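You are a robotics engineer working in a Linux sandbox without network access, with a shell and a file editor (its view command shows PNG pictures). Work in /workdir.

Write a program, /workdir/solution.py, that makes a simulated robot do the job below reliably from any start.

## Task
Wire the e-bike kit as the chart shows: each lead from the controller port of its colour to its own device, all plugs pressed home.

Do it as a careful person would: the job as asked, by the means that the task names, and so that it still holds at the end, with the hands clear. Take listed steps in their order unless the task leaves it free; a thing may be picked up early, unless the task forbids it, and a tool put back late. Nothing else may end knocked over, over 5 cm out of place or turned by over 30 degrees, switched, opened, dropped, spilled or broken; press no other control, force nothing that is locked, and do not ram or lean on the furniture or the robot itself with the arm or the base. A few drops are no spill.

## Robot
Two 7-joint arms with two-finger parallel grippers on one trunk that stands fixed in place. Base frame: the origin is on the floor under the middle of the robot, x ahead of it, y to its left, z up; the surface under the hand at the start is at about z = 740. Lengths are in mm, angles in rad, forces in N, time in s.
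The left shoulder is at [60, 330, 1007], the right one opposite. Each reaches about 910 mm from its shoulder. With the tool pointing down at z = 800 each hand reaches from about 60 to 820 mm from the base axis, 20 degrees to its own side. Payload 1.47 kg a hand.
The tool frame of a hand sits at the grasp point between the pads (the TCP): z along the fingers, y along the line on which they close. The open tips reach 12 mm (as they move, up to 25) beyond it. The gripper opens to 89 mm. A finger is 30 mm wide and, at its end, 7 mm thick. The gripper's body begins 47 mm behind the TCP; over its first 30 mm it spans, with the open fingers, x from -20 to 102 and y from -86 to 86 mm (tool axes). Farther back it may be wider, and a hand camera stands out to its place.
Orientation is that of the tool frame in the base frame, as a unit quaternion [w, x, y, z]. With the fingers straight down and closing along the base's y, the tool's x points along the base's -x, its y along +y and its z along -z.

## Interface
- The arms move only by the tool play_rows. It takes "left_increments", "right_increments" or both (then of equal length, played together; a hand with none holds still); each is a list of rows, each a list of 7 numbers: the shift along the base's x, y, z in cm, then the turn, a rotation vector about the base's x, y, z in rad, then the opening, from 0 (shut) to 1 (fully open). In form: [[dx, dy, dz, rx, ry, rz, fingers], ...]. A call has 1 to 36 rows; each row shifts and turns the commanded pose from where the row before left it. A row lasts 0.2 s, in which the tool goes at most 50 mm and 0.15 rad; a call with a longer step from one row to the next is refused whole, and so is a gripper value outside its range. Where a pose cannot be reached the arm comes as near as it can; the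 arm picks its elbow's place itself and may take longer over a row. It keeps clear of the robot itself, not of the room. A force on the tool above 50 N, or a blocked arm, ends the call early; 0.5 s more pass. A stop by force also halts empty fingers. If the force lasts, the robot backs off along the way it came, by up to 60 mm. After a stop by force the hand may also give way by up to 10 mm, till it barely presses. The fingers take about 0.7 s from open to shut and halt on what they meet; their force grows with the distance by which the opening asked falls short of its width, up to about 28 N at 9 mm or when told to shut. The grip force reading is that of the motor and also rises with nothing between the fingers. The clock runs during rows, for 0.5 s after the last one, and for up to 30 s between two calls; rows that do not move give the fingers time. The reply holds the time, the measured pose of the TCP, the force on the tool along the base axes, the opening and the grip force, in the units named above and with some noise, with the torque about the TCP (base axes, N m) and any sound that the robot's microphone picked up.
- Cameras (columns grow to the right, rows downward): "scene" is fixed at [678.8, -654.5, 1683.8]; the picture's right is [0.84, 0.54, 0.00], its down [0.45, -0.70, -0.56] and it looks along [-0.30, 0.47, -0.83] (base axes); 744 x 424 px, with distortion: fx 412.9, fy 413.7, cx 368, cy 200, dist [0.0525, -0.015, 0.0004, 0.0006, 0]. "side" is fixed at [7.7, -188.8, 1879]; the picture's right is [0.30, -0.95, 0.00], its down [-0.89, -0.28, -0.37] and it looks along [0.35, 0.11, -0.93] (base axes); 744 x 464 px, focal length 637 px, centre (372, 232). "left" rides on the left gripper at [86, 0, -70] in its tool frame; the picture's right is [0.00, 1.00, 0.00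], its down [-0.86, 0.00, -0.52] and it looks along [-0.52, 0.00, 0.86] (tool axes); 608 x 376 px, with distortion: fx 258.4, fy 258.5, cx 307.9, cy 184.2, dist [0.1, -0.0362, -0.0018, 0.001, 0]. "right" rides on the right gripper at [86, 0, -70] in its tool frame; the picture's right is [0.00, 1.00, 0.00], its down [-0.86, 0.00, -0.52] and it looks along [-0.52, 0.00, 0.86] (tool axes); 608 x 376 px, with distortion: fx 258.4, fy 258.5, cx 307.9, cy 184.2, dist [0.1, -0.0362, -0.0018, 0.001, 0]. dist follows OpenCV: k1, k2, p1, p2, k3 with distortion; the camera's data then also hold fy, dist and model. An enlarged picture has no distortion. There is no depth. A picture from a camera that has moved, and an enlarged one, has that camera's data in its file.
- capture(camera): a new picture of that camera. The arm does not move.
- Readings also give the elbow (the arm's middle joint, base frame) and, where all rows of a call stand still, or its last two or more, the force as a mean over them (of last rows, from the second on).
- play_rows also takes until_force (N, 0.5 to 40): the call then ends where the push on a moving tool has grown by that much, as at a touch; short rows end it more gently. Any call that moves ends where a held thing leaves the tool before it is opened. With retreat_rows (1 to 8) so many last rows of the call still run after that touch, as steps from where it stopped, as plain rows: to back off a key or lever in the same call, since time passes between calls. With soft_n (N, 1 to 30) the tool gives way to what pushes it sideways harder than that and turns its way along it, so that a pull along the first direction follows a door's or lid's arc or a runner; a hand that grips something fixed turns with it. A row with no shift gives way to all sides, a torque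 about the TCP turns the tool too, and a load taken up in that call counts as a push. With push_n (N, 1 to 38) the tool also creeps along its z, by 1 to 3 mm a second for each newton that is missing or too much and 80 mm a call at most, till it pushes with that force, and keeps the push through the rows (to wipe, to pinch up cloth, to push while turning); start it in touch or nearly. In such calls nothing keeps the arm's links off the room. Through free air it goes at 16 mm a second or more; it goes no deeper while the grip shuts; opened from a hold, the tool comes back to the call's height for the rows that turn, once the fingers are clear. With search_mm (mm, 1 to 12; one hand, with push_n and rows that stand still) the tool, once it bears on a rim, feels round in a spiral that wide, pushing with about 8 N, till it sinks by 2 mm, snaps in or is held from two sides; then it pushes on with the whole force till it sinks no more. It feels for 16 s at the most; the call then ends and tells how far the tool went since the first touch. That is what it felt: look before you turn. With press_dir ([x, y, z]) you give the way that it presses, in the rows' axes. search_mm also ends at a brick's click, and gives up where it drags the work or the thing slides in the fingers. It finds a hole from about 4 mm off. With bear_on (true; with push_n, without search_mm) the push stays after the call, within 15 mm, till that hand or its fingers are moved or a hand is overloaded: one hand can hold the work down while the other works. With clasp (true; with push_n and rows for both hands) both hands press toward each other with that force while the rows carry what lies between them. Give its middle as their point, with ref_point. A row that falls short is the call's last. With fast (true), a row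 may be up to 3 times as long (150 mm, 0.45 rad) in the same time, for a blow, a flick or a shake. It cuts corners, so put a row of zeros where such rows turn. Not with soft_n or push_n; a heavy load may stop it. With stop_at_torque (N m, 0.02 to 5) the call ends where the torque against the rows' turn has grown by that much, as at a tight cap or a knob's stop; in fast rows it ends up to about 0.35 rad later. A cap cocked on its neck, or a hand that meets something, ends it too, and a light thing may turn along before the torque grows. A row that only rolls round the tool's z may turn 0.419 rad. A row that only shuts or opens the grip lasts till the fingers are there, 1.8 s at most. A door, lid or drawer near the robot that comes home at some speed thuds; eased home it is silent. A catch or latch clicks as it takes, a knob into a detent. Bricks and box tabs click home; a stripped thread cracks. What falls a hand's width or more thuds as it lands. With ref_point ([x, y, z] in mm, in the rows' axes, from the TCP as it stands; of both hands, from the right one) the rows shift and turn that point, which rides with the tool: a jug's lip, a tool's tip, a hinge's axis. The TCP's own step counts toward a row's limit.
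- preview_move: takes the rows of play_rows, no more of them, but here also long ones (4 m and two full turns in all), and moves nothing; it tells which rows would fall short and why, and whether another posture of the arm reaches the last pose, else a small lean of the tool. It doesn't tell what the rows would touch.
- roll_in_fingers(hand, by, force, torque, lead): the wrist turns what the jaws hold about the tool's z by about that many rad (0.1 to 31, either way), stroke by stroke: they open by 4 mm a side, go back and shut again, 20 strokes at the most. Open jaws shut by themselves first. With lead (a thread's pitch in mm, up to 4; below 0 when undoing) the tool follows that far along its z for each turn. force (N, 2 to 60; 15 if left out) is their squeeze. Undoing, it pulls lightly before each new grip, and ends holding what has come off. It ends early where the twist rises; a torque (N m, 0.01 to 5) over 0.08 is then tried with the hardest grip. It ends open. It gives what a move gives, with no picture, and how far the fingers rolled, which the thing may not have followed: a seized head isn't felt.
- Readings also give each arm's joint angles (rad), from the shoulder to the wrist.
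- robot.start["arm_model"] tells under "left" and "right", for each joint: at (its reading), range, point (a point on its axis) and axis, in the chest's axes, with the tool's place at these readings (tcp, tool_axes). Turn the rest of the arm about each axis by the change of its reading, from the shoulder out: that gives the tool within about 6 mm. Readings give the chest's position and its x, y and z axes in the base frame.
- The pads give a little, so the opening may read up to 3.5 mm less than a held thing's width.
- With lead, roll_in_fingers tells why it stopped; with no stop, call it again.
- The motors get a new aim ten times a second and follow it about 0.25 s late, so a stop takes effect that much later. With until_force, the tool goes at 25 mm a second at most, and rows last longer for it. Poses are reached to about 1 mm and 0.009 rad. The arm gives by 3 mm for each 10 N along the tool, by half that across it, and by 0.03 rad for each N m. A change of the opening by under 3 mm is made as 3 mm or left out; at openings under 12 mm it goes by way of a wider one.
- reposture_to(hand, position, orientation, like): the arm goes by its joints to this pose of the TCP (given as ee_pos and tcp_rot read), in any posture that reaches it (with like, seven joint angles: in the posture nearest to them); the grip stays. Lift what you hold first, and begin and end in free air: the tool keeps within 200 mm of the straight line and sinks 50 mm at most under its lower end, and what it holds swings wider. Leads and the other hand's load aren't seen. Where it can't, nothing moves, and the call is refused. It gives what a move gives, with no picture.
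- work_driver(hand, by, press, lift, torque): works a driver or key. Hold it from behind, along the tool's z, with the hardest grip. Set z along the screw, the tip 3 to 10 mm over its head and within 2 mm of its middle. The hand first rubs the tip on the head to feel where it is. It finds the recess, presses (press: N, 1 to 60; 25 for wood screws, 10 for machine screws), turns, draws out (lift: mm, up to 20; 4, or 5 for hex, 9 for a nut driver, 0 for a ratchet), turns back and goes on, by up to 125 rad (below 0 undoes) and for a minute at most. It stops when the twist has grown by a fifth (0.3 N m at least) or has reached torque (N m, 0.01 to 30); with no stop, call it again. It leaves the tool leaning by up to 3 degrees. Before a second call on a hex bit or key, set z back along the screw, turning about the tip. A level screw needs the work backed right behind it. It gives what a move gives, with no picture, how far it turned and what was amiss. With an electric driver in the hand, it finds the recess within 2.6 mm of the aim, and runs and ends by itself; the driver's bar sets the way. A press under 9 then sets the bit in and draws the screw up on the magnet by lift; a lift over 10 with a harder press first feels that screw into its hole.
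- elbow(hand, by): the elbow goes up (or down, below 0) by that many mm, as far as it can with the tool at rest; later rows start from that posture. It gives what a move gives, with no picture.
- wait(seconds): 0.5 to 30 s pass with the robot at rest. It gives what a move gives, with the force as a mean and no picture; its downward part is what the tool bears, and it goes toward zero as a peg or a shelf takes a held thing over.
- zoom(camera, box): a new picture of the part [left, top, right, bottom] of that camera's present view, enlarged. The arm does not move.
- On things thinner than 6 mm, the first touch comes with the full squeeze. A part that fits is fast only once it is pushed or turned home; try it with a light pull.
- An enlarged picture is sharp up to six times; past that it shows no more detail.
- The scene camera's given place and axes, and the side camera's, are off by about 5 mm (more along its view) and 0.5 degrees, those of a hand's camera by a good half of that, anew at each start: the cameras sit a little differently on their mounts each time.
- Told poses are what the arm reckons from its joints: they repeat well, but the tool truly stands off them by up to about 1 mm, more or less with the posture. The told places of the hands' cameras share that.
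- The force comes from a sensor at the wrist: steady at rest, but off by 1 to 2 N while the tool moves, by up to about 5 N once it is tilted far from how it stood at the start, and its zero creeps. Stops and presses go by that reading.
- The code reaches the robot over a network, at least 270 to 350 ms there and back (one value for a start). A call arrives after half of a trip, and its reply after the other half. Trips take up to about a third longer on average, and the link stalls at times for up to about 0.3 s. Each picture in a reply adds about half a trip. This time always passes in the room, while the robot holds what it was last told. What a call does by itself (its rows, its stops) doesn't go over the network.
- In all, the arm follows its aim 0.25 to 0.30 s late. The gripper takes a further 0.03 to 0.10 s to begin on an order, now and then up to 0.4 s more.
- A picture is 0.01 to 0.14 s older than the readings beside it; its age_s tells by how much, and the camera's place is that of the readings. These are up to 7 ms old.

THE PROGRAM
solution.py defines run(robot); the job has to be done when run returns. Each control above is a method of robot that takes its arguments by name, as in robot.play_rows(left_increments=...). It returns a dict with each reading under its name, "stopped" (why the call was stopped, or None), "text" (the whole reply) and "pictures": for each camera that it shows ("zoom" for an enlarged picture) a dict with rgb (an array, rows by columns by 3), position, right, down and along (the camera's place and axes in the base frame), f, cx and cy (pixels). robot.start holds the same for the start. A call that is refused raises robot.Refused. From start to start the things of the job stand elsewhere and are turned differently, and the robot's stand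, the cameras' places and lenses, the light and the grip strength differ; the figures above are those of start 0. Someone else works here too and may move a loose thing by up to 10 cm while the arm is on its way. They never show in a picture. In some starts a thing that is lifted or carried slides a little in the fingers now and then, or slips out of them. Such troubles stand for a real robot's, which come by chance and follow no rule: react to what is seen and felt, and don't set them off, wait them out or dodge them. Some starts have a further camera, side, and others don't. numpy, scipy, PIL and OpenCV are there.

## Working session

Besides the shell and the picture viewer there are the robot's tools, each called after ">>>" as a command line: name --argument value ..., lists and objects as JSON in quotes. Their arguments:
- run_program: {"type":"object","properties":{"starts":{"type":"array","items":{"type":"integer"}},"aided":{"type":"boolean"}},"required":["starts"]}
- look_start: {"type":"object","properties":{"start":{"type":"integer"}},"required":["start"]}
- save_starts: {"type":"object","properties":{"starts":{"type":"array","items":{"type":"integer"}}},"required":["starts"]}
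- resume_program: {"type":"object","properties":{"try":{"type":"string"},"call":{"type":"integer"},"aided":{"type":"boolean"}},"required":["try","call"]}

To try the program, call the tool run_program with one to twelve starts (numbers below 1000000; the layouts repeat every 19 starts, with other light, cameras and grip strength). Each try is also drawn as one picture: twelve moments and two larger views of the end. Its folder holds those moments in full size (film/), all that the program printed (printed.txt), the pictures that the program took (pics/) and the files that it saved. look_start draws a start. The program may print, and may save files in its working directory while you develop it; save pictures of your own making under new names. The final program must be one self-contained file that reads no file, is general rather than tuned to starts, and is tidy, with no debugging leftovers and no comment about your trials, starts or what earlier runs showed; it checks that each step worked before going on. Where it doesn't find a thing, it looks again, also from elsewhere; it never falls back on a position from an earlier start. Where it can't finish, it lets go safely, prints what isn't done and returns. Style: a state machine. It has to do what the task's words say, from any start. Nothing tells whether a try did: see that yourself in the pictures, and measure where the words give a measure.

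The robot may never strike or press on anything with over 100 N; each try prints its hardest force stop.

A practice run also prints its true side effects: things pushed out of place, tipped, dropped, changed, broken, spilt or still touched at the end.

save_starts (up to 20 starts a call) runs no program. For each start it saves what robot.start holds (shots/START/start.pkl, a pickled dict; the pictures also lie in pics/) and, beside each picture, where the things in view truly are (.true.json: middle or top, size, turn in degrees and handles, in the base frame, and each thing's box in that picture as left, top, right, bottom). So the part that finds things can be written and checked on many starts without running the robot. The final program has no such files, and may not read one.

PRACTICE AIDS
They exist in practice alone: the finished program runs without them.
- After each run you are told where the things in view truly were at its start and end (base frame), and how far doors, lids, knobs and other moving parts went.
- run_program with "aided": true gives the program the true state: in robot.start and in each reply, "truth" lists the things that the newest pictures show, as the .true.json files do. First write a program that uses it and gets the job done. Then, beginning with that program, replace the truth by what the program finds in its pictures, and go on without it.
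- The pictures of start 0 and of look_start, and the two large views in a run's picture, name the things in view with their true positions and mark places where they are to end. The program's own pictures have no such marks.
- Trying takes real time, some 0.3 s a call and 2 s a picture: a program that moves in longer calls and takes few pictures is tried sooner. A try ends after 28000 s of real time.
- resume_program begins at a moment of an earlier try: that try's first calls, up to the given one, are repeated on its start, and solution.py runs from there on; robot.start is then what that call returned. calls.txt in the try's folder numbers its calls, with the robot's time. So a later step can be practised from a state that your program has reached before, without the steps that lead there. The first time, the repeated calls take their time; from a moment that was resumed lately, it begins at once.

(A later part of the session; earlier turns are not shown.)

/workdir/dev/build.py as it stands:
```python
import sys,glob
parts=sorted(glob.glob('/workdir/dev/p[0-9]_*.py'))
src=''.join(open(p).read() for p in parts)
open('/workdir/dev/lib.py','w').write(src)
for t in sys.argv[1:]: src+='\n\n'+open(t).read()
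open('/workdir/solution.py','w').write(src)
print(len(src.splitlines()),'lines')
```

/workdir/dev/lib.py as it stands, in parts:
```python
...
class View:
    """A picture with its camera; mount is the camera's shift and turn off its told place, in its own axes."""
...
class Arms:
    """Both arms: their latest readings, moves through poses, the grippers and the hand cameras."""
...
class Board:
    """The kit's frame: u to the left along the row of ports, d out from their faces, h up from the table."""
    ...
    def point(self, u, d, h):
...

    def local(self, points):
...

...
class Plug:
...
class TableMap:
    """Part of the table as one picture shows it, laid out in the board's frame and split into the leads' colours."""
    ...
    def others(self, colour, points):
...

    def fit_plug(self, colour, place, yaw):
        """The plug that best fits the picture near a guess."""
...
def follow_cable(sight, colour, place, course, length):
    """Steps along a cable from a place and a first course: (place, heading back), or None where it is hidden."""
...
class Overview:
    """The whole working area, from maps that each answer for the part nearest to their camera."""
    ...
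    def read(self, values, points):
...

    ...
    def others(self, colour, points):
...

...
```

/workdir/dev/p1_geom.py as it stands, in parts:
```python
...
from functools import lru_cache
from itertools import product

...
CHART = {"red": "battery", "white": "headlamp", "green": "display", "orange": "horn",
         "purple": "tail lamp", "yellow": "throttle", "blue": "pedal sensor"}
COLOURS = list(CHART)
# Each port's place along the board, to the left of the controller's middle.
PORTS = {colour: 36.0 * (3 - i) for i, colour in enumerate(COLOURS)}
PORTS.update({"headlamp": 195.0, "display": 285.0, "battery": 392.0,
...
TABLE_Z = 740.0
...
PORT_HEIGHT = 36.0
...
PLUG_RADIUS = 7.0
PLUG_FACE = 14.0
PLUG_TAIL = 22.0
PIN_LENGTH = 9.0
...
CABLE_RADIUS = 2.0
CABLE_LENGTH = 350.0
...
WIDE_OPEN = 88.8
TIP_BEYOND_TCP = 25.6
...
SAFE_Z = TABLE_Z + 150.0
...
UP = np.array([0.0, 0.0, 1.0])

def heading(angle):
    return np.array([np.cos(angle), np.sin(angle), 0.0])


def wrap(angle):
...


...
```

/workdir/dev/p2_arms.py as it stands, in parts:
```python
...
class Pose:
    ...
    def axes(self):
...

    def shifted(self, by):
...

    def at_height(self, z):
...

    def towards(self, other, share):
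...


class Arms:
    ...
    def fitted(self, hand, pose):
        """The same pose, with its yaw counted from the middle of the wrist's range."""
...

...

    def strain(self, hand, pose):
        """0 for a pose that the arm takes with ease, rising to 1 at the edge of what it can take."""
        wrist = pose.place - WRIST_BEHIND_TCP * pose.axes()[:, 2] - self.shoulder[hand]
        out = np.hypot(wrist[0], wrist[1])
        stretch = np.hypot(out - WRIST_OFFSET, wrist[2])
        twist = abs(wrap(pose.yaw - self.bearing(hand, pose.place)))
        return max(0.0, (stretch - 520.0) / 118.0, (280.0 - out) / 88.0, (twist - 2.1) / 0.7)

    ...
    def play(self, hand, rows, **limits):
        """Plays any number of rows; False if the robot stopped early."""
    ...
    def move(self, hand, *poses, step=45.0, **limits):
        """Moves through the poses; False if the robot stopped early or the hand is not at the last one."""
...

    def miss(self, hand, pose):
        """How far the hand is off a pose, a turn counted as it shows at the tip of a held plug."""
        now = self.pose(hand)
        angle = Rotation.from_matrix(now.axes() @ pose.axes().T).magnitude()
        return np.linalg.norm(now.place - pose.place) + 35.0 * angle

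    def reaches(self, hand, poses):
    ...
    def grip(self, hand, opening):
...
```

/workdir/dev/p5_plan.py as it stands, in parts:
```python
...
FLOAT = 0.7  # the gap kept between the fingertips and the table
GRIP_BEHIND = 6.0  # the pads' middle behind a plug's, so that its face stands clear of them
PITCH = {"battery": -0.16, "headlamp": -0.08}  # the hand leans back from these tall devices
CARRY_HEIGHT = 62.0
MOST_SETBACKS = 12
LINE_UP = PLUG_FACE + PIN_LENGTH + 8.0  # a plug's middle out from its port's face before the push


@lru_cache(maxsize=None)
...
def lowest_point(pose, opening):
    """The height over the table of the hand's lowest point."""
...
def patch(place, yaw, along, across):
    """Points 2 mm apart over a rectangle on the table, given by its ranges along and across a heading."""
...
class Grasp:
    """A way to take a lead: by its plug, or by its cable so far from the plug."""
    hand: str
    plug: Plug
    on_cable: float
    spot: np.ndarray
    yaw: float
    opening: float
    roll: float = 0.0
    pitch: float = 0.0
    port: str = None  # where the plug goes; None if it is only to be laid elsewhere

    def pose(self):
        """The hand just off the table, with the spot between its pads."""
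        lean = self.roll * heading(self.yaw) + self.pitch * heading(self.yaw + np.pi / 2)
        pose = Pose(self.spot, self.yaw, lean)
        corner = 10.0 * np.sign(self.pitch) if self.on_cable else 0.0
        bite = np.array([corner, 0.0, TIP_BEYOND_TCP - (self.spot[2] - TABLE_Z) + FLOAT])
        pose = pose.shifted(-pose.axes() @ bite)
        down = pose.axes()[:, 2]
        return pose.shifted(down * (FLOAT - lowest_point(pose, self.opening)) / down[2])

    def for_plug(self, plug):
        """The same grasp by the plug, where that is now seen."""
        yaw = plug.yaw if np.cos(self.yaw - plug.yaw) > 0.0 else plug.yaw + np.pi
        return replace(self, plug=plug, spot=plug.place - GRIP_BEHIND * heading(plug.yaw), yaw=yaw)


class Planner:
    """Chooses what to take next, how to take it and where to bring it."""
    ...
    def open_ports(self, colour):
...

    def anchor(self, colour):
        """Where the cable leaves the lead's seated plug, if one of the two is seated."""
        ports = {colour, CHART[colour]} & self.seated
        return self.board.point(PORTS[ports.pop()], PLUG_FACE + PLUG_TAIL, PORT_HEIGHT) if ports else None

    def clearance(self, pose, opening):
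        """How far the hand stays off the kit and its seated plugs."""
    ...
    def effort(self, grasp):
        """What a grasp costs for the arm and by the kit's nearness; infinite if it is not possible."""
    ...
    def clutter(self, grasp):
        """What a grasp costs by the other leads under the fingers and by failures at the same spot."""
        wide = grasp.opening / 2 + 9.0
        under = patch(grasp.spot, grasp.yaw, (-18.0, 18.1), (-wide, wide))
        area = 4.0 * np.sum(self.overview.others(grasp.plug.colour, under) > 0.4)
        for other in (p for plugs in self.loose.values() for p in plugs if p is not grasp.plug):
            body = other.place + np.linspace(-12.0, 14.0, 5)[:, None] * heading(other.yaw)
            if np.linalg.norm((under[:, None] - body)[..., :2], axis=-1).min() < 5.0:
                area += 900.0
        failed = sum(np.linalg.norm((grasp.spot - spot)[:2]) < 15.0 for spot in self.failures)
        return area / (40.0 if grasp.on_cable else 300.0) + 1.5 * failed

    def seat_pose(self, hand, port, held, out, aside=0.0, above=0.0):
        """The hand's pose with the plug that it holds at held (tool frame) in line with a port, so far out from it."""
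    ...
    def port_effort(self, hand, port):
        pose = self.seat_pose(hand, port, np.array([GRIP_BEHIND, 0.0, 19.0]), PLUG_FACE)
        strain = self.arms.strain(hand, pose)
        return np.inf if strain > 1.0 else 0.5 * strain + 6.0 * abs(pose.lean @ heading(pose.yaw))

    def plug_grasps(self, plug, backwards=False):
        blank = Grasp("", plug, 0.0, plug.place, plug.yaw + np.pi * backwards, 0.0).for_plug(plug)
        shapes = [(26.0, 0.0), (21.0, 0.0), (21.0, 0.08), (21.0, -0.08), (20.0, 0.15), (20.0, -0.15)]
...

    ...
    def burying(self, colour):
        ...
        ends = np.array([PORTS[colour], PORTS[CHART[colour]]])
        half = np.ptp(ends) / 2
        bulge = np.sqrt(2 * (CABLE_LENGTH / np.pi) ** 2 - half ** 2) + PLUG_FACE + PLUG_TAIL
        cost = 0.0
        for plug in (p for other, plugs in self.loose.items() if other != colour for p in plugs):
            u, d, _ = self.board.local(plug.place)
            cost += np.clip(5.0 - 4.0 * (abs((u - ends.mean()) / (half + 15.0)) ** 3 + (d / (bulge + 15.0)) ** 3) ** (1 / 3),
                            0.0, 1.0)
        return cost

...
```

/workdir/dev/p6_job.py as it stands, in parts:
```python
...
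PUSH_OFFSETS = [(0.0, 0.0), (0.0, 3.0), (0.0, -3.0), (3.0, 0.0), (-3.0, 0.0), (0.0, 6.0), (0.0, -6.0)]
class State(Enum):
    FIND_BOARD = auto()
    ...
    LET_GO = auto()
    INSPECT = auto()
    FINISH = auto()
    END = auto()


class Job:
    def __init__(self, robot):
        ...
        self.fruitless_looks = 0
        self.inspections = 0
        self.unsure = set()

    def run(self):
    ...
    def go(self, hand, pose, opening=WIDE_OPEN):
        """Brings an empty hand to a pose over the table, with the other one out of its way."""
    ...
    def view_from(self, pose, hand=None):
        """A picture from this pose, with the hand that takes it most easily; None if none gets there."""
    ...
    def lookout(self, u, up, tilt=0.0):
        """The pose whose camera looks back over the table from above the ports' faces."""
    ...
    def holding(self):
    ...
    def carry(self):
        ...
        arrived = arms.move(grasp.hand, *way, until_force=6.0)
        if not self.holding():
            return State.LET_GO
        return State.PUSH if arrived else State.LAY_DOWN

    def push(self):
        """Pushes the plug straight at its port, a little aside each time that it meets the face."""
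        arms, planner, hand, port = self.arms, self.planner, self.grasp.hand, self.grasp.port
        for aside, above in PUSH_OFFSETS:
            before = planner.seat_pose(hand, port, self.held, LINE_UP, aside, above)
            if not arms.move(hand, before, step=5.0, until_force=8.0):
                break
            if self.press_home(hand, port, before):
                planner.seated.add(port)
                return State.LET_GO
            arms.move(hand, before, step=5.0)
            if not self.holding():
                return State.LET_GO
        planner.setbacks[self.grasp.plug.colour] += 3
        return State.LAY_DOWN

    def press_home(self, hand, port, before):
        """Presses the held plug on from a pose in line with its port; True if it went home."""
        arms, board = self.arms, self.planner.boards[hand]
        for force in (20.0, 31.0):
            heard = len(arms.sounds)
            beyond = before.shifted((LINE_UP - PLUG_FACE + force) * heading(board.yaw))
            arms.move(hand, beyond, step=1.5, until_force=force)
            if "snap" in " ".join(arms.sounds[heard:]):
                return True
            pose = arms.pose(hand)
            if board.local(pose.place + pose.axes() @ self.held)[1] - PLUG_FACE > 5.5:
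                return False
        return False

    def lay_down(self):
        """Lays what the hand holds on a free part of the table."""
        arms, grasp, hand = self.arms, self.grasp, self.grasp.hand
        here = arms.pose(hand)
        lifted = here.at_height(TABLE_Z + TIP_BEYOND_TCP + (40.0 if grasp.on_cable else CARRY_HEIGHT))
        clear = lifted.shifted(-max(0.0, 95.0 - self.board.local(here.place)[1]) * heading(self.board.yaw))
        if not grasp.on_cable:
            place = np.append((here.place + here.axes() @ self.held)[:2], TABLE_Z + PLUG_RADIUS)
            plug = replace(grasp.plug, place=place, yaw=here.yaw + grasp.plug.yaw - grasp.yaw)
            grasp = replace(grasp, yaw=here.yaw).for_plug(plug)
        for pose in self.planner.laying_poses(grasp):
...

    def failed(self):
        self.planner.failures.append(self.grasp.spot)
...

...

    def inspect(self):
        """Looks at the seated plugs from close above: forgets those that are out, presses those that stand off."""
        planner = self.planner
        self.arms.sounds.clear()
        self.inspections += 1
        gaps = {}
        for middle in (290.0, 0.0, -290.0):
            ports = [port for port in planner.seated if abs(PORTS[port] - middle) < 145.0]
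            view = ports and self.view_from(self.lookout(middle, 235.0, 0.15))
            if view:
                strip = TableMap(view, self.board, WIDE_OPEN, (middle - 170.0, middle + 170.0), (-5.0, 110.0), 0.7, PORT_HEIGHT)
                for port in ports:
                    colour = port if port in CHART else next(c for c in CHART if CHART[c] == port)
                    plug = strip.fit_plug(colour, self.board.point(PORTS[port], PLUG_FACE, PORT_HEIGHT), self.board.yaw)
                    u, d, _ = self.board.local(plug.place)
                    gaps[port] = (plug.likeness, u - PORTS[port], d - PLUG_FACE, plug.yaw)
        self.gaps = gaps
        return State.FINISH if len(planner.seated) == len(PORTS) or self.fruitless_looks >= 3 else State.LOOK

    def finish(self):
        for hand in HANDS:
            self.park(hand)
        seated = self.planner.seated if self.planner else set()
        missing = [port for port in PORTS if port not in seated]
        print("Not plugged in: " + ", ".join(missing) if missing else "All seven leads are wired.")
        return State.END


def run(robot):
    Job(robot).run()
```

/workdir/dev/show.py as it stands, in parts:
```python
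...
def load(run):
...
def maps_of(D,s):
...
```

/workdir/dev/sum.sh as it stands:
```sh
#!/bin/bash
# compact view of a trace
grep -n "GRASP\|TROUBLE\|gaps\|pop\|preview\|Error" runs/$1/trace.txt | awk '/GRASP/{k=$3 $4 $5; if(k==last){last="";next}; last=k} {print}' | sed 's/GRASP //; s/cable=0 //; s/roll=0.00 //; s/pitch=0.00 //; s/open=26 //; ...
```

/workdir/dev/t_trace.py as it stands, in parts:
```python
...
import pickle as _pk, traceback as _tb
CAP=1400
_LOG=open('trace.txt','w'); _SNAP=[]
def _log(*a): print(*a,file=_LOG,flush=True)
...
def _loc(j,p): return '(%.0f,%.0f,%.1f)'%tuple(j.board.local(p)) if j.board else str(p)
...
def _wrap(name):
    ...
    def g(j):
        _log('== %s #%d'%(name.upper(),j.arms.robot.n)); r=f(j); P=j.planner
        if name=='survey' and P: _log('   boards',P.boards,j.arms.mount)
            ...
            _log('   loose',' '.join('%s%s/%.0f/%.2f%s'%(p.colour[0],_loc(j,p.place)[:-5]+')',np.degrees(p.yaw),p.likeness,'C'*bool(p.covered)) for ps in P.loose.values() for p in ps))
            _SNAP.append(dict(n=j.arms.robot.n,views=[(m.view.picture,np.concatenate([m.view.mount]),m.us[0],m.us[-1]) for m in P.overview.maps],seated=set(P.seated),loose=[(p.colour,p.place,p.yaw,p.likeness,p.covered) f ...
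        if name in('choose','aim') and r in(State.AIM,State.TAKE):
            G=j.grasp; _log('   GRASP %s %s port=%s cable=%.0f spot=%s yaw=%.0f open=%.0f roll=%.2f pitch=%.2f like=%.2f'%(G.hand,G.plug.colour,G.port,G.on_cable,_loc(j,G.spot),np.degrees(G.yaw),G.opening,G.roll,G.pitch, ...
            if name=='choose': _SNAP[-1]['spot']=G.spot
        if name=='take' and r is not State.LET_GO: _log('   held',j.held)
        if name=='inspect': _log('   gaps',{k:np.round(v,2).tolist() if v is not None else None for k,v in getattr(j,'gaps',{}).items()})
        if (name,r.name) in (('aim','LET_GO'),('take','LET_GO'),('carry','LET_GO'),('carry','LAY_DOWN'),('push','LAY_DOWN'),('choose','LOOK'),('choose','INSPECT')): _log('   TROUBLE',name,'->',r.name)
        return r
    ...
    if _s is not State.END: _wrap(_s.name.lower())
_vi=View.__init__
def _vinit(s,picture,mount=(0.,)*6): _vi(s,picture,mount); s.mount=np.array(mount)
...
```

```bash
cd /workdir; cp -r dev /tmp/dev_v1; python3 - <<'E'
s=open('dev/p5_plan.py').read()
head=s[:s.index('    def plug_grasps(')]
head=head.replace("""    port: str = None  # where the plug goes; None if it is only to be laid elsewhere
""","""    port: str = None  # where the plug goes; None if it is only to be laid elsewhere
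    lane: float = 85.0  # how far out from the ports it is carried
    after: tuple = ()  # the leads that are to be wired before this one
""")
head=head.replace("MOST_SETBACKS = 12\n","""MOST_SETBACKS = 12
PULL_BEHIND = 60.0  # a carried plug drags its lead as if by this point behind it...
PULL_LENGTH = 303.0  # ...with the other plug so far from that point
""")
head=head.replace("""    def anchor(self, colour):""","""    def wired(self):
        return [colour for colour in COLOURS if not self.open_ports(colour)]

    def other_plugs(self, plug):
        return [other for plugs in self.loose.values() for other in plugs if other.colour != plug.colour]

    def partner(self, plug):
        \"\"\"The other plug of the same lead, if that is seen lying loose.\"\"\"
        plugs = self.loose[plug.colour]
        return max(plugs, key=lambda other: np.linalg.norm(other.place - plug.place)) if len(plugs) == 2 else None

    def anchor(self, colour):""")
head=head.replace("for other in (p for plugs in self.loose.values() for p in plugs if p is not grasp.plug):","for other in filter(None, self.other_plugs(grasp.plug) + [self.partner(grasp.plug)]):")
tail='''    def buried(self, colours, place):
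        """From 0 to 1, how far a place on the table lies within the loop that one of these leads forms when wired."""
        u, d, _ = self.board.local(place)
        worst = 0.0
        for colour in colours:
            ends = np.array([PORTS[colour], PORTS[CHART[colour]]])
            half, aside, out = np.ptp(ends) / 2, u - ends.mean(), max(d, 1.0)
            bulge = np.sqrt(2 * (CABLE_LENGTH / np.pi) ** 2 - half ** 2) + PLUG_FACE + PLUG_TAIL + 8.0
            outside = np.hypot(aside, out) * (1.0 - (abs(aside / half) ** 2.5 + (out / bulge) ** 2.5) ** -0.4)
            worst = max(worst, min(1.0, (40.0 - outside) / 20.0))
        return worst

    def plug_grasps(self, plug, port=None, backwards=False):
        blank = Grasp("", plug, 0.0, plug.place, plug.yaw + np.pi * backwards, 0.0, pitch=PITCH.get(port, 0.0), port=port)
        shapes = [(26.0, 0.0), (21.0, 0.0), (21.0, 0.08), (21.0, -0.08), (20.0, 0.15), (20.0, -0.15)]
        return [replace(blank.for_plug(plug), hand=hand, opening=opening, roll=roll)
                for hand in HANDS for opening, roll in shapes]

    def cable_grasps(self, plug):
        tail = plug.place - PLUG_TAIL * heading(plug.yaw)
        trail = follow_cable(self.overview, plug.colour, tail, plug.yaw + np.pi, 240.0)
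        grasps = []
        for i in range(2, len(trail) - 2):
            if None not in trail[i - 2:i + 3]:
                chord = trail[i - 2][0] - trail[i + 2][0]
                spot = np.append(trail[i][0][:2], TABLE_Z + CABLE_RADIUS)
                for hand, flip, skew, pitch in product(HANDS, (0.0, np.pi), (0.0, 0.35, -0.35), (0.0, 0.3, -0.3)):
                    grasp = Grasp(hand, plug, PLUG_TAIL + (i + 1) * CABLE_STEP, spot,
                                  np.arctan2(chord[1], chord[0]) + flip + skew, 20.0, pitch=pitch)
                    grasps.append((2.0 * abs(skew) + grasp.on_cable / 60.0, grasp))
        return grasps

    def ways_to_port(self, plug, port):
        """Grasps that bring this plug straight into a port, with their costs."""
        reach = {hand: self.port_effort(hand, port) for hand in HANDS}
        ways = [(reach[grasp.hand] + self.effort(grasp), grasp) for grasp in self.plug_grasps(plug, port)
                if reach[grasp.hand] < np.inf and not plug.covered]
        ways = [(cost, self.clutter(grasp), grasp) for cost, grasp in ways if cost < np.inf]
        return [(cost + clutter, grasp) for cost, clutter, grasp in ways if clutter < 2.9]

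    def prospect(self, plug, ports, earlier):
        """What it would cost to wire a plug that came to lie like this, after the earlier leads."""
        grasps = [grasp for port in ports for grasp in self.plug_grasps(plug, port) if grasp.opening > 25.0]
        cost = min([4.0] + [self.effort(grasp) + self.port_effort(grasp.hand, grasp.port) for grasp in grasps])
        around = patch(plug.place, plug.yaw, (-32.0, 34.0), (-28.0, 29.0))
        cost += np.sum(self.overview.others(plug.colour, around) > 0.4) / 60.0
        out = self.board.local(plug.place)[1]
        return cost + 6.0 * self.buried(earlier, plug.place) + max(0.0, (100.0 - out) / 25.0, (out - 235.0) / 20.0)

    def aftermath(self, plug, port, lane):
        """What wiring a lead's first plug by this lane costs by where it leaves the second."""
        partner, (other_port,) = self.partner(plug), set(self.open_ports(plug.colour)) - {port}
        corners = [plug.place - PULL_BEHIND * heading(plug.yaw)]
        corners += [self.board.point(PORTS[port], out + PULL_BEHIND, PLUG_RADIUS) for out in (lane, LINE_UP)]
        place = partner.place
        for pull in np.concatenate([np.linspace(a, b, 15) for a, b in zip(corners, corners[1:])]):
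            trail = place - pull
            place = pull + trail * min(1.0, PULL_LENGTH / np.linalg.norm(trail))
        lies = self.board.local(plug.place)[0] - self.board.local(partner.place)[0]
        cost = 3.0 * (lies * (PORTS[port] - PORTS[other_port]) < 0.0) + 3.0 * (1.0 - np.linalg.norm(trail) / PULL_LENGTH)
        if np.linalg.norm(place - partner.place) < 70.0:
            return cost + min([8.0] + [0.5 * way[0] for way in self.ways_to_port(partner, other_port)])
        dragged = Plug(plug.colour, place, np.arctan2(trail[1], trail[0]), 1.0)
        return cost + self.prospect(dragged, [other_port], self.wired())

    def ways_to_wire(self, plug):
        ways = []
        for port in self.open_ports(plug.colour):
            direct = self.ways_to_port(plug, port)
            cost, lane = 0.0, 150.0 if self.anchor(plug.colour) is None else 85.0
            if direct and self.partner(plug):
                cost, lane = min((self.aftermath(plug, port, lane) + abs(lane - 140.0) / 200.0, lane)
                                 for lane in (100.0, 140.0, 180.0, 220.0))
            ways += [(cost + own, replace(grasp, lane=lane)) for own, grasp in direct]
        return ways

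    def ways_to_shift(self, plug, after=()):
        """The best few grasps that serve to lay this plug elsewhere, with their costs."""
        ways = self.cable_grasps(plug)
        if not plug.covered:
            ways += [(0.3 * back, grasp) for back in (False, True) for grasp in self.plug_grasps(plug, None, back)]
        rated = []
        for cost, grasp in sorted(ways, key=first):
            if len(rated) > 4 and cost > sorted(rated, key=first)[4][0]:
                break
            cost += self.effort(grasp)
            if cost < np.inf:
                rated.append((cost + self.clutter(grasp), replace(grasp, after=after)))
        return sorted(rated, key=first)[:4]

    def orders(self):
        """For each lead the best order of work that begins with it, the best of them first.  An order is good when
        the wired leads come to lie on few of the loose ones; a lead that is begun is finished before the next."""
        leads = [colour for colour, plugs in self.loose.items() if plugs]
        ranks = np.array(list(permutations(range(len(leads)))))
        cost = np.zeros(len(ranks))
        for i, colour in enumerate(leads):
            ends = [plug.place for plug in self.loose[colour]]
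            parts = [(1.0, end) for end in ends] + [(0.06, place) for place in np.linspace(ends[0], ends[-1], 5)]
            for weight, place in parts:
                cost += weight * ((ranks < ranks[:, [i]]) * [self.buried([lead], place) for lead in leads]).max(1)
            begun, missing = len(self.open_ports(colour)) == 1, len(ends) < len(self.open_ports(colour))
            cost += (ranks[:, i] == 0) * (3.0 * missing - 6.0 * begun + 7.0 * (self.setbacks[colour] // 4))
        best = {}
        for rank in ranks[np.argsort(cost)]:
            order = [leads[i] for i in np.argsort(rank)]
            best.setdefault(tuple(order[:1]), order)
        return [order for order in best.values() if order]

    def next_grasps(self):
        """Grasps worth trying, the best first: plugs that a lead would bury are laid aside before it is wired."""
        for careful, order in product((True, False), self.orders()):
            plugs = self.loose[order[0]]
            blockers = [plug for plug in self.other_plugs(plugs[0]) if self.buried(order[:1], plug.place) > 0.5]
            if blockers and careful:
                ways = [way for plug in blockers if self.setbacks[plug.colour] < MOST_SETBACKS // 2
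                        for way in self.ways_to_shift(plug, tuple(order[:order.index(plug.colour)]))]
            else:
                wiring = [self.ways_to_wire(plug) for plug in plugs]
                ways = sorted((way for direct in wiring for way in direct), key=first)[:6]
                for plug, direct in zip(plugs, wiring):
                    if not (direct and ways[0][0] < 6.0):
                        ways += [(cost + (9.0 if direct else 3.0), grasp) for cost, grasp in self.ways_to_shift(plug)]
            yield from (grasp for _, grasp in sorted(ways, key=first) if self.setbacks[grasp.plug.colour] < MOST_SETBACKS)

    def carry_way(self, grasp, pose, held):
        """From the table up, clear of the kit, along the front of it and down before the port."""
        lifted = pose.shifted((CARRY_HEIGHT - PLUG_RADIUS) * UP)
        clear = lifted.shifted(-max(0.0, 95.0 - self.board.local(pose.place)[1]) * heading(self.board.yaw))
        way = [self.seat_pose(grasp.hand, grasp.port, held, out, above=CARRY_HEIGHT - PORT_HEIGHT)
               for out in (grasp.lane, LINE_UP)]
        return [lifted, clear] + way + [self.seat_pose(grasp.hand, grasp.port, held, LINE_UP)]

    def laying_poses(self, grasp):
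        """Hand poses at the table that would leave the plug free and fit to be taken, the best first."""
        plug, partner, anchor = grasp.plug, self.partner(grasp.plug), self.anchor(grasp.plug.colour)
        far_end = partner.place if partner else plug.place - CABLE_LENGTH * heading(plug.yaw) if anchor is None else anchor
        earlier, (u, _, h) = self.wired() + list(grasp.after), self.board.local(grasp.spot)
        leash, options = np.linalg.norm((plug.place - grasp.spot)[:2]), []
        for aside, out in product(np.arange(-240.0, 241.0, 30.0), np.arange(90.0, 266.0, 25.0)):
            spot = self.board.point(u + aside, out, h)
            span = np.linalg.norm(spot - far_end) + grasp.on_cable
            away = plug.place - spot if grasp.on_cable else spot - far_end
            if anchor is not None and span > CABLE_LENGTH - 30.0 or np.linalg.norm(away) < leash + 45.0:
                continue
            yaw = np.arctan2(away[1], away[0])
            laid = Plug(plug.colour, spot + leash * heading(yaw) + (PLUG_RADIUS - h) * UP, yaw, 1.0)
            swing = 0.0 if grasp.on_cable else wrap(yaw - plug.yaw)
            cost = np.linalg.norm(spot - grasp.spot) / 300.0 + abs(span - CABLE_LENGTH) / 200.0 + 0.2 * abs(swing)
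            options.append((cost + 6.0 * self.buried(earlier, laid.place), cost, laid,
                            replace(grasp, spot=spot, yaw=grasp.yaw + swing)))
        rated = []
        for _, cost, laid, laying in sorted(options, key=first)[:60]:
            cable = np.linspace(laying.spot, far_end, 30)
            cost += sum(np.linalg.norm(cable - other.place, axis=1).min() < 22.0 for other in self.other_plugs(plug))
            cost += self.effort(laying) + self.prospect(laid, self.open_ports(plug.colour), earlier)
            if cost < np.inf:
                rated.append((cost, laying.pose()))
        return [pose for _, pose in sorted(rated, key=first)[:5]]
'''
open('dev/p5_plan.py','w').write(head+tail)
def sub(f,a,b,n=1):
    s=open(f).read(); assert s.count(a)>=1,(f,a); assert n==0 or s.count(a)==n,(f,a,s.count(a)); open(f,'w').write(s.replace(a,b))
sub('dev/p1_geom.py',"from itertools import product","from itertools import permutations, product")
sub('dev/p1_geom.py',"def heading(angle):","def first(items):\n    return items[0]\n\n\ndef heading(angle):")
f='dev/p2_arms.py'
sub(f,"""    def strain(self, hand, pose):""","""    def force(self, hand):
        return np.array(self.reply[f"{hand}_contact_force"], float)

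    def strain(self, hand, pose):""")
sub(f,"""    def miss(self, hand, pose):""","""    def nudge(self, hand, by):
        \"\"\"Shifts the hand's aim, whether or not the hand can follow; False if the robot stopped early.\"\"\"
        return self.play(hand, [[float(v) for v in by / 10.0] + [0.0] * 3 + [self.opening[hand] / WIDE_OPEN]])

    def miss(self, hand, pose):""")
f='dev/p6_job.py'
s=open(f).read()
a=s.index("    def push(self):"); b=s.index("    def failed(self):")
s=s[:a]+'''    def push(self):
        """Pushes the plug straight at its port, a little aside each time that it meets the face."""
        arms, planner, hand, port = self.arms, self.planner, self.grasp.hand, self.grasp.port
        for aside, above in PUSH_OFFSETS:
            before = planner.seat_pose(hand, port, self.held, LINE_UP, aside, above)
            if not arms.move(hand, before, step=5.0, until_force=8.0):
                break
            snapped, gap = self.press_home(hand)
            if snapped:
                planner.seated.add(port)
                return State.LET_GO
            arms.move(hand, before, step=5.0)
            if not self.holding():
                return self.failed()
            if gap < 0.0:
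                break
        planner.setbacks[self.grasp.plug.colour] += 2
        return State.LAY_DOWN

    def press_home(self, hand):
        """Presses the held plug in by small steps, giving way to what pushes it aside, as that would jam the pin.
        Tells whether it snapped home, and how far from home the hand was when it stopped."""
        arms, board = self.arms, self.planner.boards[hand]
        inward, heard, unloaded = heading(board.yaw), len(arms.sounds), arms.force(hand)
        aim, step = arms.pose(hand).place, 7.0 * inward
        for _ in range(22):
            went = arms.nudge(hand, step)
            pose, force = arms.pose(hand), arms.force(hand) - unloaded
            aim, push = aim + step if went else pose.place, -force @ inward
            gap = board.local(pose.place + pose.axes() @ self.held)[1] - PLUG_FACE
            snapped = "snap" in " ".join(arms.sounds[heard:])
            if snapped or not went or push > (13.0 if gap > 6.5 else 32.0) or gap < -5.0:
                break
            step = 2.0 * inward + 0.25 * (force + push * inward) + 0.5 * (push > 2.0) * UP
        arms.nudge(hand, pose.place - aim)
        return snapped, gap

    def lay_down(self):
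        """Lays what the hand holds on a free part of the table, or nearer by if the lead is caught on the way."""
        arms, grasp, hand = self.arms, self.grasp, self.grasp.hand
        self.planner.setbacks[grasp.plug.colour] += 1
        here = arms.pose(hand)
        lifted = here.at_height(TABLE_Z + TIP_BEYOND_TCP + (40.0 if grasp.on_cable else CARRY_HEIGHT))
        clear = lifted.shifted(-max(0.0, 95.0 - self.board.local(here.place)[1]) * heading(self.board.yaw))
        if not grasp.on_cable:
            place = np.append((here.place + here.axes() @ self.held)[:2], TABLE_Z + PLUG_RADIUS)
            plug = replace(grasp.plug, place=place, yaw=here.yaw + grasp.plug.yaw - grasp.yaw)
            grasp = replace(grasp, yaw=here.yaw).for_plug(plug)
        for pose in self.planner.laying_poses(grasp):
            pose = arms.fitted(hand, pose)
            way = [lifted, clear, pose.at_height(lifted.place[2])]
            if arms.reaches(hand, way + [pose]):
                if not arms.move(hand, *way, until_force=5.0):
                    caught = arms.pose(hand)
                    share = min(1.0, 25.0 / max(np.linalg.norm(caught.place - clear.place), 1.0))
                    arms.move(hand, caught.towards(clear, share), until_force=5.0)
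                break
        pose = arms.pose(hand)
        down = pose.shifted((FLOAT + 1.0 - lowest_point(pose, grasp.opening)) * UP)
        if self.planner.clearance(down, grasp.opening) > 1.5:
            arms.move(hand, down, step=4.0, until_force=4.0)
        return State.LET_GO

'''+s[b:]
s=s.replace("""        if not self.holding():
            return State.LET_GO
        return State.PUSH if arrived else State.LAY_DOWN""","""        if not self.holding():
            return self.failed()
        return State.PUSH if arrived else State.LAY_DOWN""")
a=s.index("    def inspect(self):"); b=s.index("    def finish(self):")
s=s[:a]+'''    def inspect(self):
        """Looks at the seated plugs from close above: those that are out are wired anew, as are those that stand off."""
        planner, gaps = self.planner, {}
        self.arms.sounds.clear()
        for middle in (290.0, 0.0, -290.0):
            ports = [port for port in planner.seated if abs(PORTS[port] - middle) < 145.0]
            view = ports and self.view_from(self.lookout(middle, 235.0, 0.15))
            if view:
                strip = TableMap(view, self.board, WIDE_OPEN, (middle - 170.0, middle + 170.0), (-5.0, 110.0), 0.7, PORT_HEIGHT)
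                for port in ports:
                    plug = strip.fit_plug(LEAD_OF[port], self.board.point(PORTS[port], PLUG_FACE, PORT_HEIGHT), self.board.yaw)
                    u, d, _ = self.board.local(plug.place)
                    if plug.likeness < 0.45 or abs(u - PORTS[port]) > 6.0 or d > PLUG_FACE + PIN_LENGTH:
                        planner.seated.remove(port)
                        self.fruitless_looks = 0
                    elif d > PLUG_FACE + 2.0 and planner.setbacks[plug.colour] < MOST_SETBACKS:
                        hand = min(HANDS, key=lambda h: planner.port_effort(h, port))
                        gaps[port] = planner.plug_grasps(plug, port)[0], hand
        for port, (grasp, hand) in gaps.items():
            self.grasp = replace(grasp, hand=hand, opening=22.0)
            return State.RESEAT
        return State.FINISH if len(planner.seated) == len(PORTS) or self.fruitless_looks >= 3 else State.LOOK

    def reseat(self):
        """Takes a plug that is not quite home and draws it out, so that it can be pushed in afresh."""
        arms, planner, grasp = self.arms, self.planner, self.grasp
        planner.setbacks[grasp.plug.colour] += 4
        self.held = USUAL_HOLD
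        pose = planner.seat_pose(grasp.hand, grasp.port, self.held, self.board.local(grasp.plug.place)[1])
        if not (self.go(grasp.hand, pose.at_height(SAFE_Z), grasp.opening) and arms.move(grasp.hand, pose, until_force=6.0)):
            return State.LET_GO
        arms.grip(grasp.hand, 0.0)
        if not self.holding():
            return State.LET_GO
        planner.seated.remove(grasp.port)
        arms.move(grasp.hand, planner.seat_pose(grasp.hand, grasp.port, self.held, LINE_UP), step=3.0)
        return State.PUSH

'''+s[b:]
s=s.replace("    INSPECT = auto()\n","    INSPECT = auto()\n    RESEAT = auto()\n").replace("        self.inspections = 0\n        self.unsure = set()\n","")
open(f,'w').write(s)
sub('dev/p1_geom.py',"COLOURS = list(CHART)\n","COLOURS = list(CHART)\nLEAD_OF = {port: colour for colour, device in CHART.items() for port in (colour, device)}\n")
sub('dev/p5_plan.py',"CARRY_HEIGHT = 62.0\n","USUAL_HOLD = np.array([GRIP_BEHIND, 0.0, TIP_BEYOND_TCP + FLOAT - PLUG_RADIUS])\nCARRY_HEIGHT = 62.0\n")
sub('dev/p5_plan.py',"np.array([GRIP_BEHIND, 0.0, 19.0])","USUAL_HOLD")
sub('dev/p5_plan.py',"return max(plugs, key=lambda other: np.linalg.norm(other.place - plug.place)) if len(plugs) == 2 else None",
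 "return max(plugs, key=lambda other: np.linalg.norm(other.place - plug.place)) if len(plugs) == 2 else None")
sub('dev/p5_plan.py',"        plugs = self.loose[plug.colour]\n        return max(plugs","        plugs = self.loose.get(plug.colour, [])\n        return max(plugs")
E
sed -n 60,135p dev/p5_plan.py
```

```text
        bite = np.array([corner, 0.0, TIP_BEYOND_TCP - (self.spot[2] - TABLE_Z) + FLOAT])
        pose = pose.shifted(-pose.axes() @ bite)
        down = pose.axes()[:, 2]
        return pose.shifted(down * (FLOAT - lowest_point(pose, self.opening)) / down[2])

    def for_plug(self, plug):
        """The same grasp by the plug, where that is now seen."""
        yaw = plug.yaw if np.cos(self.yaw - plug.yaw) > 0.0 else plug.yaw + np.pi
        return replace(self, plug=plug, spot=plug.place - GRIP_BEHIND * heading(plug.yaw), yaw=yaw)


class Planner:
    """Chooses what to take next, how to take it and where to bring it."""

    def __init__(self, arms, boards):
        self.arms, self.boards, self.board = arms, boards, boards["right"]
        self.seated = set()
        self.loose = {}
        self.overview = None
        self.failures = []
        self.setbacks = dict.fromkeys(COLOURS, 0)

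    def open_ports(self, colour):
        return [port for port in (colour, CHART[colour]) if port not in self.seated]

    def wired(self):
        return [colour for colour in COLOURS if not self.open_ports(colour)]

    def other_plugs(self, plug):
        return [other for plugs in self.loose.values() for other in plugs if other.colour != plug.colour]

    def partner(self, plug):
        """The other plug of the same lead, if that is seen lying loose."""
        plugs = self.loose.get(plug.colour, [])
        return max(plugs, key=lambda other: np.linalg.norm(other.place - plug.place)) if len(plugs) == 2 else None

    def anchor(self, colour):
        """Where the cable leaves the lead's seated plug, if one of the two is seated."""
        ports = {colour, CHART[colour]} & self.seated
        return self.board.point(PORTS[ports.pop()], PLUG_FACE + PLUG_TAIL, PORT_HEIGHT) if ports else None

    def clearance(self, pose, opening):
        """How far the hand stays off the kit and its seated plugs."""
        blocks = BLOCKS + [(PORTS[port] - PLUG_RADIUS, PORTS[port] + PLUG_RADIUS, 40.0, PORT_HEIGHT + PLUG_RADIUS)
                           for port in self.seated]
        right, left, out, top = np.array(blocks).T[..., None]
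        u, d, h = self.board.local(pose.place + hand_outline(opening) @ pose.axes().T)
        return np.maximum(np.maximum(right - u, u - left), np.maximum(d - out, h - top)).min()

    def effort(self, grasp):
        """What a grasp costs for the arm and by the kit's nearness; infinite if it is not possible."""
        pose = grasp.pose()
        strain = max(self.arms.strain(grasp.hand, p) for p in (pose, pose.at_height(SAFE_Z)))
        if strain > 1.0:
            return np.inf
        clearance = self.clearance(pose, grasp.opening)
        if clearance < 3.0:
            return np.inf
        return 0.5 * strain + 2.0 / clearance + 3.0 * abs(grasp.roll) + abs(grasp.pitch) + 6.0 / grasp.opening

    def clutter(self, grasp):
        """What a grasp costs by the other leads under the fingers and by failures at the same spot."""
        wide = grasp.opening / 2 + 9.0
        under = patch(grasp.spot, grasp.yaw, (-18.0, 18.1), (-wide, wide))
        area = 4.0 * np.sum(self.overview.others(grasp.plug.colour, under) > 0.4)
        for other in filter(None, self.other_plugs(grasp.plug) + [self.partner(grasp.plug)]):
            body = other.place + np.linspace(-12.0, 14.0, 5)[:, None] * heading(other.yaw)
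            if np.linalg.norm((under[:, None] - body)[..., :2], axis=-1).min() < 5.0:
                area += 900.0
        failed = sum(np.linalg.norm((grasp.spot - spot)[:2]) < 15.0 for spot in self.failures)
        return area / (40.0 if grasp.on_cable else 300.0) + 1.5 * failed

    def seat_pose(self, hand, port, held, out, aside=0.0, above=0.0):
        """The hand's pose with the plug that it holds at held (tool frame) in line with a port, so far out from it."""
        board = self.boards[hand]
        target = board.point(PORTS[port] + aside, out, PORT_HEIGHT + above)
```

```bash
cd /workdir; cat > dev/ed.py <<'E'
def sub(f,a,b,n=1):
    f='/workdir/dev/'+f; s=open(f).read(); assert s.count(a)>=1,(f,a); assert n==0 or s.count(a)==n,(f,a,s.count(a)); open(f,'w').write(s.replace(a,b))
def between(f,a,b,new):
    f='/workdir/dev/'+f; s=open(f).read(); i=s.index(a); j=s.index(b,i); open(f,'w').write(s[:i]+new+s[j:])
E
python3 - <<'E'
import sys; sys.path.insert(0,'dev')
from ed import *
between('p5_plan.py',"    def partner(","    def anchor(",'''    def partner(self, plug):
        """The lead's other plug, guessed if it is not seen; None once that is seated."""
        if len(self.open_ports(plug.colour)) < 2:
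            return None
        if len(self.loose[plug.colour]) < 2:
            return Plug(plug.colour, plug.place - CABLE_LENGTH * heading(plug.yaw), plug.yaw + np.pi, 0.0, covered=True)
        return max(self.loose[plug.colour], key=lambda other: np.linalg.norm(other.place - plug.place))

''')
sub('p5_plan.py',"far_end = partner.place if partner else plug.place - CABLE_LENGTH * heading(plug.yaw) if anchor is None else anchor","far_end = partner.place if partner else anchor")
sub('p5_plan.py',"""            direct = self.ways_to_port(plug, port)
            cost, lane = 0.0, 150.0 if self.anchor(plug.colour) is None else 85.0
""","""            direct, cost, lane = self.ways_to_port(plug, port), 0.0, Grasp.lane
""")
sub('t_trace.py',"failures=list(P.failures)))","failures=list(P.failures),setbacks=dict(P.setbacks),close=[]))")
sub('t_trace.py',"pitch=%.2f like=%.2f'%(","pitch=%.2f lane=%.0f like=%.2f'%(")
sub('t_trace.py',"G.roll,G.pitch,G.plug.likeness))","G.roll,G.pitch,G.lane,G.plug.likeness))")
sub('t_trace.py',"        if name=='inspect': _log('   gaps',{k:np.round(v,2).tolist() if v is not None else None for k,v in getattr(j,'gaps',{}).items()})\n","        if name=='inspect': _log('   INSPECTED ->',r.name,len(P.seated),' '.join('%s:%.1f/%.2f'%(p.colour[0],j.board.local(p.place)[1]-14,p.likeness) for p in _FITS[-14:]))\n        if name=='push': _log('   PUSHED',r.name,'calls',j.arms.robot.n-n0,'grip',j.arms.reply[j.grasp.hand+'_grasp_force'])\n")
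sub('t_trace.py',"_log('== %s #%d'%(name.upper(),j.arms.robot.n)); r=f(j)","n0=j.arms.robot.n; _FITS.clear(); _log('== %s #%d'%(name.upper(),n0)); r=f(j)")
sub('t_trace.py',"_vi=View.__init__","""_FITS=[]; _fp=TableMap.fit_plug
def _fit(s,*a):
    p=_fp(s,*a); _FITS.append(p); return p
TableMap.fit_plug=_fit
_lk=Arms.look
def _look(s,hand,box=None):
    v=_lk(s,hand,box)
    if box and _SNAP: _SNAP[-1]['close'].append((hand,{k:(cv2.imencode('.png',x)[1] if k=='rgb' else x) for k,x in v.picture.items()},v.mount))
    return v
Arms.look=_look
_vi=View.__init__""")
sub('t_trace.py',"_log('   TROUBLE',name,'->',r.name)","_log('   TROUBLE',name,'->',r.name,' '.join('%s/%.0f/%.2f%s'%(_loc(j,p.place),np.degrees(p.yaw),p.likeness,'C'*bool(p.covered)) for p in _FITS[:4]) if name=='aim' else '')")
sub('t_trace.py',"('push','LAY_DOWN')","('push','LAY_DOWN'),('inspect','RESEAT')")
sub('t_trace.py',"CAP=1400","CAP=1800")
E
cat > dev/plan_test.py <<'E'
import sys,time; sys.path.insert(0,'/workdir/dev')
from show import *
def planner_at(run,i):
    D=load(run); s=D['snaps'][i]
    class Rb: start=pickle.load(open('/workdir/shots/%d/start.pkl'%(int(run.split('start')[1])%19),'rb'))
    P=Planner(Arms(Rb),{h:Board(*b) for h,b in D['boards'].items()})
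    P.seated=set(s['seated']); P.overview=Overview(maps_of(D,s)); P.failures=s['failures']; P.setbacks.update(s.get('setbacks',{}))
    P.loose={c:[Plug(*p) for p in s['loose'] if p[0]==c] for c in COLOURS if P.open_ports(c)}
    return P
def desc(P,G): return '%s %s port=%s cable=%.0f spot=(%.0f,%.0f) yaw=%.0f open=%.0f roll=%.2f pitch=%.2f lane=%.0f'%(G.hand,G.plug.colour,G.port,G.on_cable,*P.board.local(G.spot)[:2],np.degrees(G.yaw),G.opening,G.roll,G.pitch,G.lane)
if __name__=='__main__':
    for a in sys.argv[1:]:
        run,i=a.split(':'); P=planner_at(run,int(i)); t=time.time()
        print(a,' '.join(c[0] for c in P.orders()[0]))
        for k,G in enumerate(P.next_grasps()):
            print('   ',desc(P,G), [tuple(int(v) for v in P.board.local(p.place)[:2]) for p in P.laying_poses(G)[:2]] if not G.port else '','%.1fs'%(time.time()-t))
            if k>=0: break
E
sed -i 's/GRASP\\|TROUBLE\\|gaps/GRASP\\|TROUBLE\\|INSPECTED/' dev/sum.sh; sed -i 's/s\/open=26 \/\//s\/open=26 \/\/; s\/lane=85 \/\/; s\/,[72].0)\/)\//' dev/sum.sh
python3 dev/build.py dev/t_trace.py; python3 dev/plan_test.py 013_start{0,1,2,3,4,9}:0
```

```text
1343 lines
013_start0:0 w g o b y p r
    left yellow port=None cable=0 spot=(140,167) yaw=-98 open=26 roll=0.00 pitch=0.00 lane=85 [(200, 190), (80, 189)] 0.3s
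013_start1:0 y w g o r b p
    right yellow port=throttle cable=0 spot=(-22,145) yaw=-107 open=26 roll=0.00 pitch=0.00 lane=180  0.2s
013_start2:0 w r g o b y p
    left red port=None cable=0 spot=(187,119) yaw=-81 open=26 roll=0.00 pitch=0.00 lane=85 [(246, 114), (186, 240)] 0.3s
013_start3:0 w g o b r y p
    left yellow port=None cable=0 spot=(83,74) yaw=-74 open=26 roll=0.00 pitch=0.00 lane=85 [(52, 164), (82, 190)] 0.3s
013_start4:0 b y w r g p o
    right orange port=None cable=0 spot=(-127,75) yaw=82 open=26 roll=0.00 pitch=0.00 lane=85 [(-67, 214), (-37, 214)] 0.3s
013_start9:0 w g o b y r p
    left red port=None cable=0 spot=(145,189) yaw=-103 open=26 roll=0.00 pitch=0.00 lane=85 [(84, 190), (84, 214)] 0.3s
```

```bash
cd /workdir; python3 - <<'E'
import sys; sys.path.insert(0,'dev')
from ed import *
sub('p5_plan.py',"[(0.06, place) for place in np.linspace(ends[0], ends[-1], 5)]","[(0.25, place) for place in np.linspace(ends[0], ends[-1], 7)[1:-1]]")
between('p5_plan.py',"            half, aside, out = np.ptp","        return worst","""            half = np.ptp(ends) / 2
            bulge = np.sqrt(2 * (CABLE_LENGTH / np.pi) ** 2 - half ** 2) + PLUG_FACE + PLUG_TAIL + 8.0
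            aside, out = abs(u - ends.mean()) / half, max(d, 1.0) / bulge
            size = (aside ** 2.5 + out ** 2.5) ** 0.4
            outside = (size - 1.0) * size ** 1.5 / np.hypot(aside ** 1.5 / half, out ** 1.5 / bulge)
            worst = max(worst, min(1.0, (40.0 - outside) / 20.0))
""")
E
python3 dev/build.py dev/t_trace.py; python3 dev/plan_test.py 013_start{0,1,2,3,4,9}:0
```

```text
1345 lines
013_start0:0 w g o b y p r
    left yellow port=None cable=0 spot=(140,167) yaw=-98 open=26 roll=0.00 pitch=0.00 lane=85 [(50, 165), (50, 189)] 0.3s
013_start1:0 w g o y r p b
    left white port=white cable=0 spot=(120,84) yaw=-89 open=21 roll=0.00 pitch=0.00 lane=140  0.3s
013_start2:0 w r g o y b p
    left red port=None cable=0 spot=(187,119) yaw=-81 open=26 roll=0.00 pitch=0.00 lane=85 [(246, 114), (186, 240)] 0.3s
013_start3:0 w g o y r b p
    left yellow port=None cable=0 spot=(83,74) yaw=-74 open=26 roll=0.00 pitch=0.00 lane=85 [(52, 164), (52, 190)] 0.3s
013_start4:0 w g o y r b p
    left red port=None cable=0 spot=(153,210) yaw=-103 open=26 roll=0.00 pitch=0.00 lane=85 [(213, 215), (153, 240)] 0.3s
013_start9:0 w g o y b r p
    left yellow port=None cable=0 spot=(59,112) yaw=-93 open=26 roll=0.00 pitch=0.00 lane=85 [(29, 139), (29, 164)] 0.3s
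```

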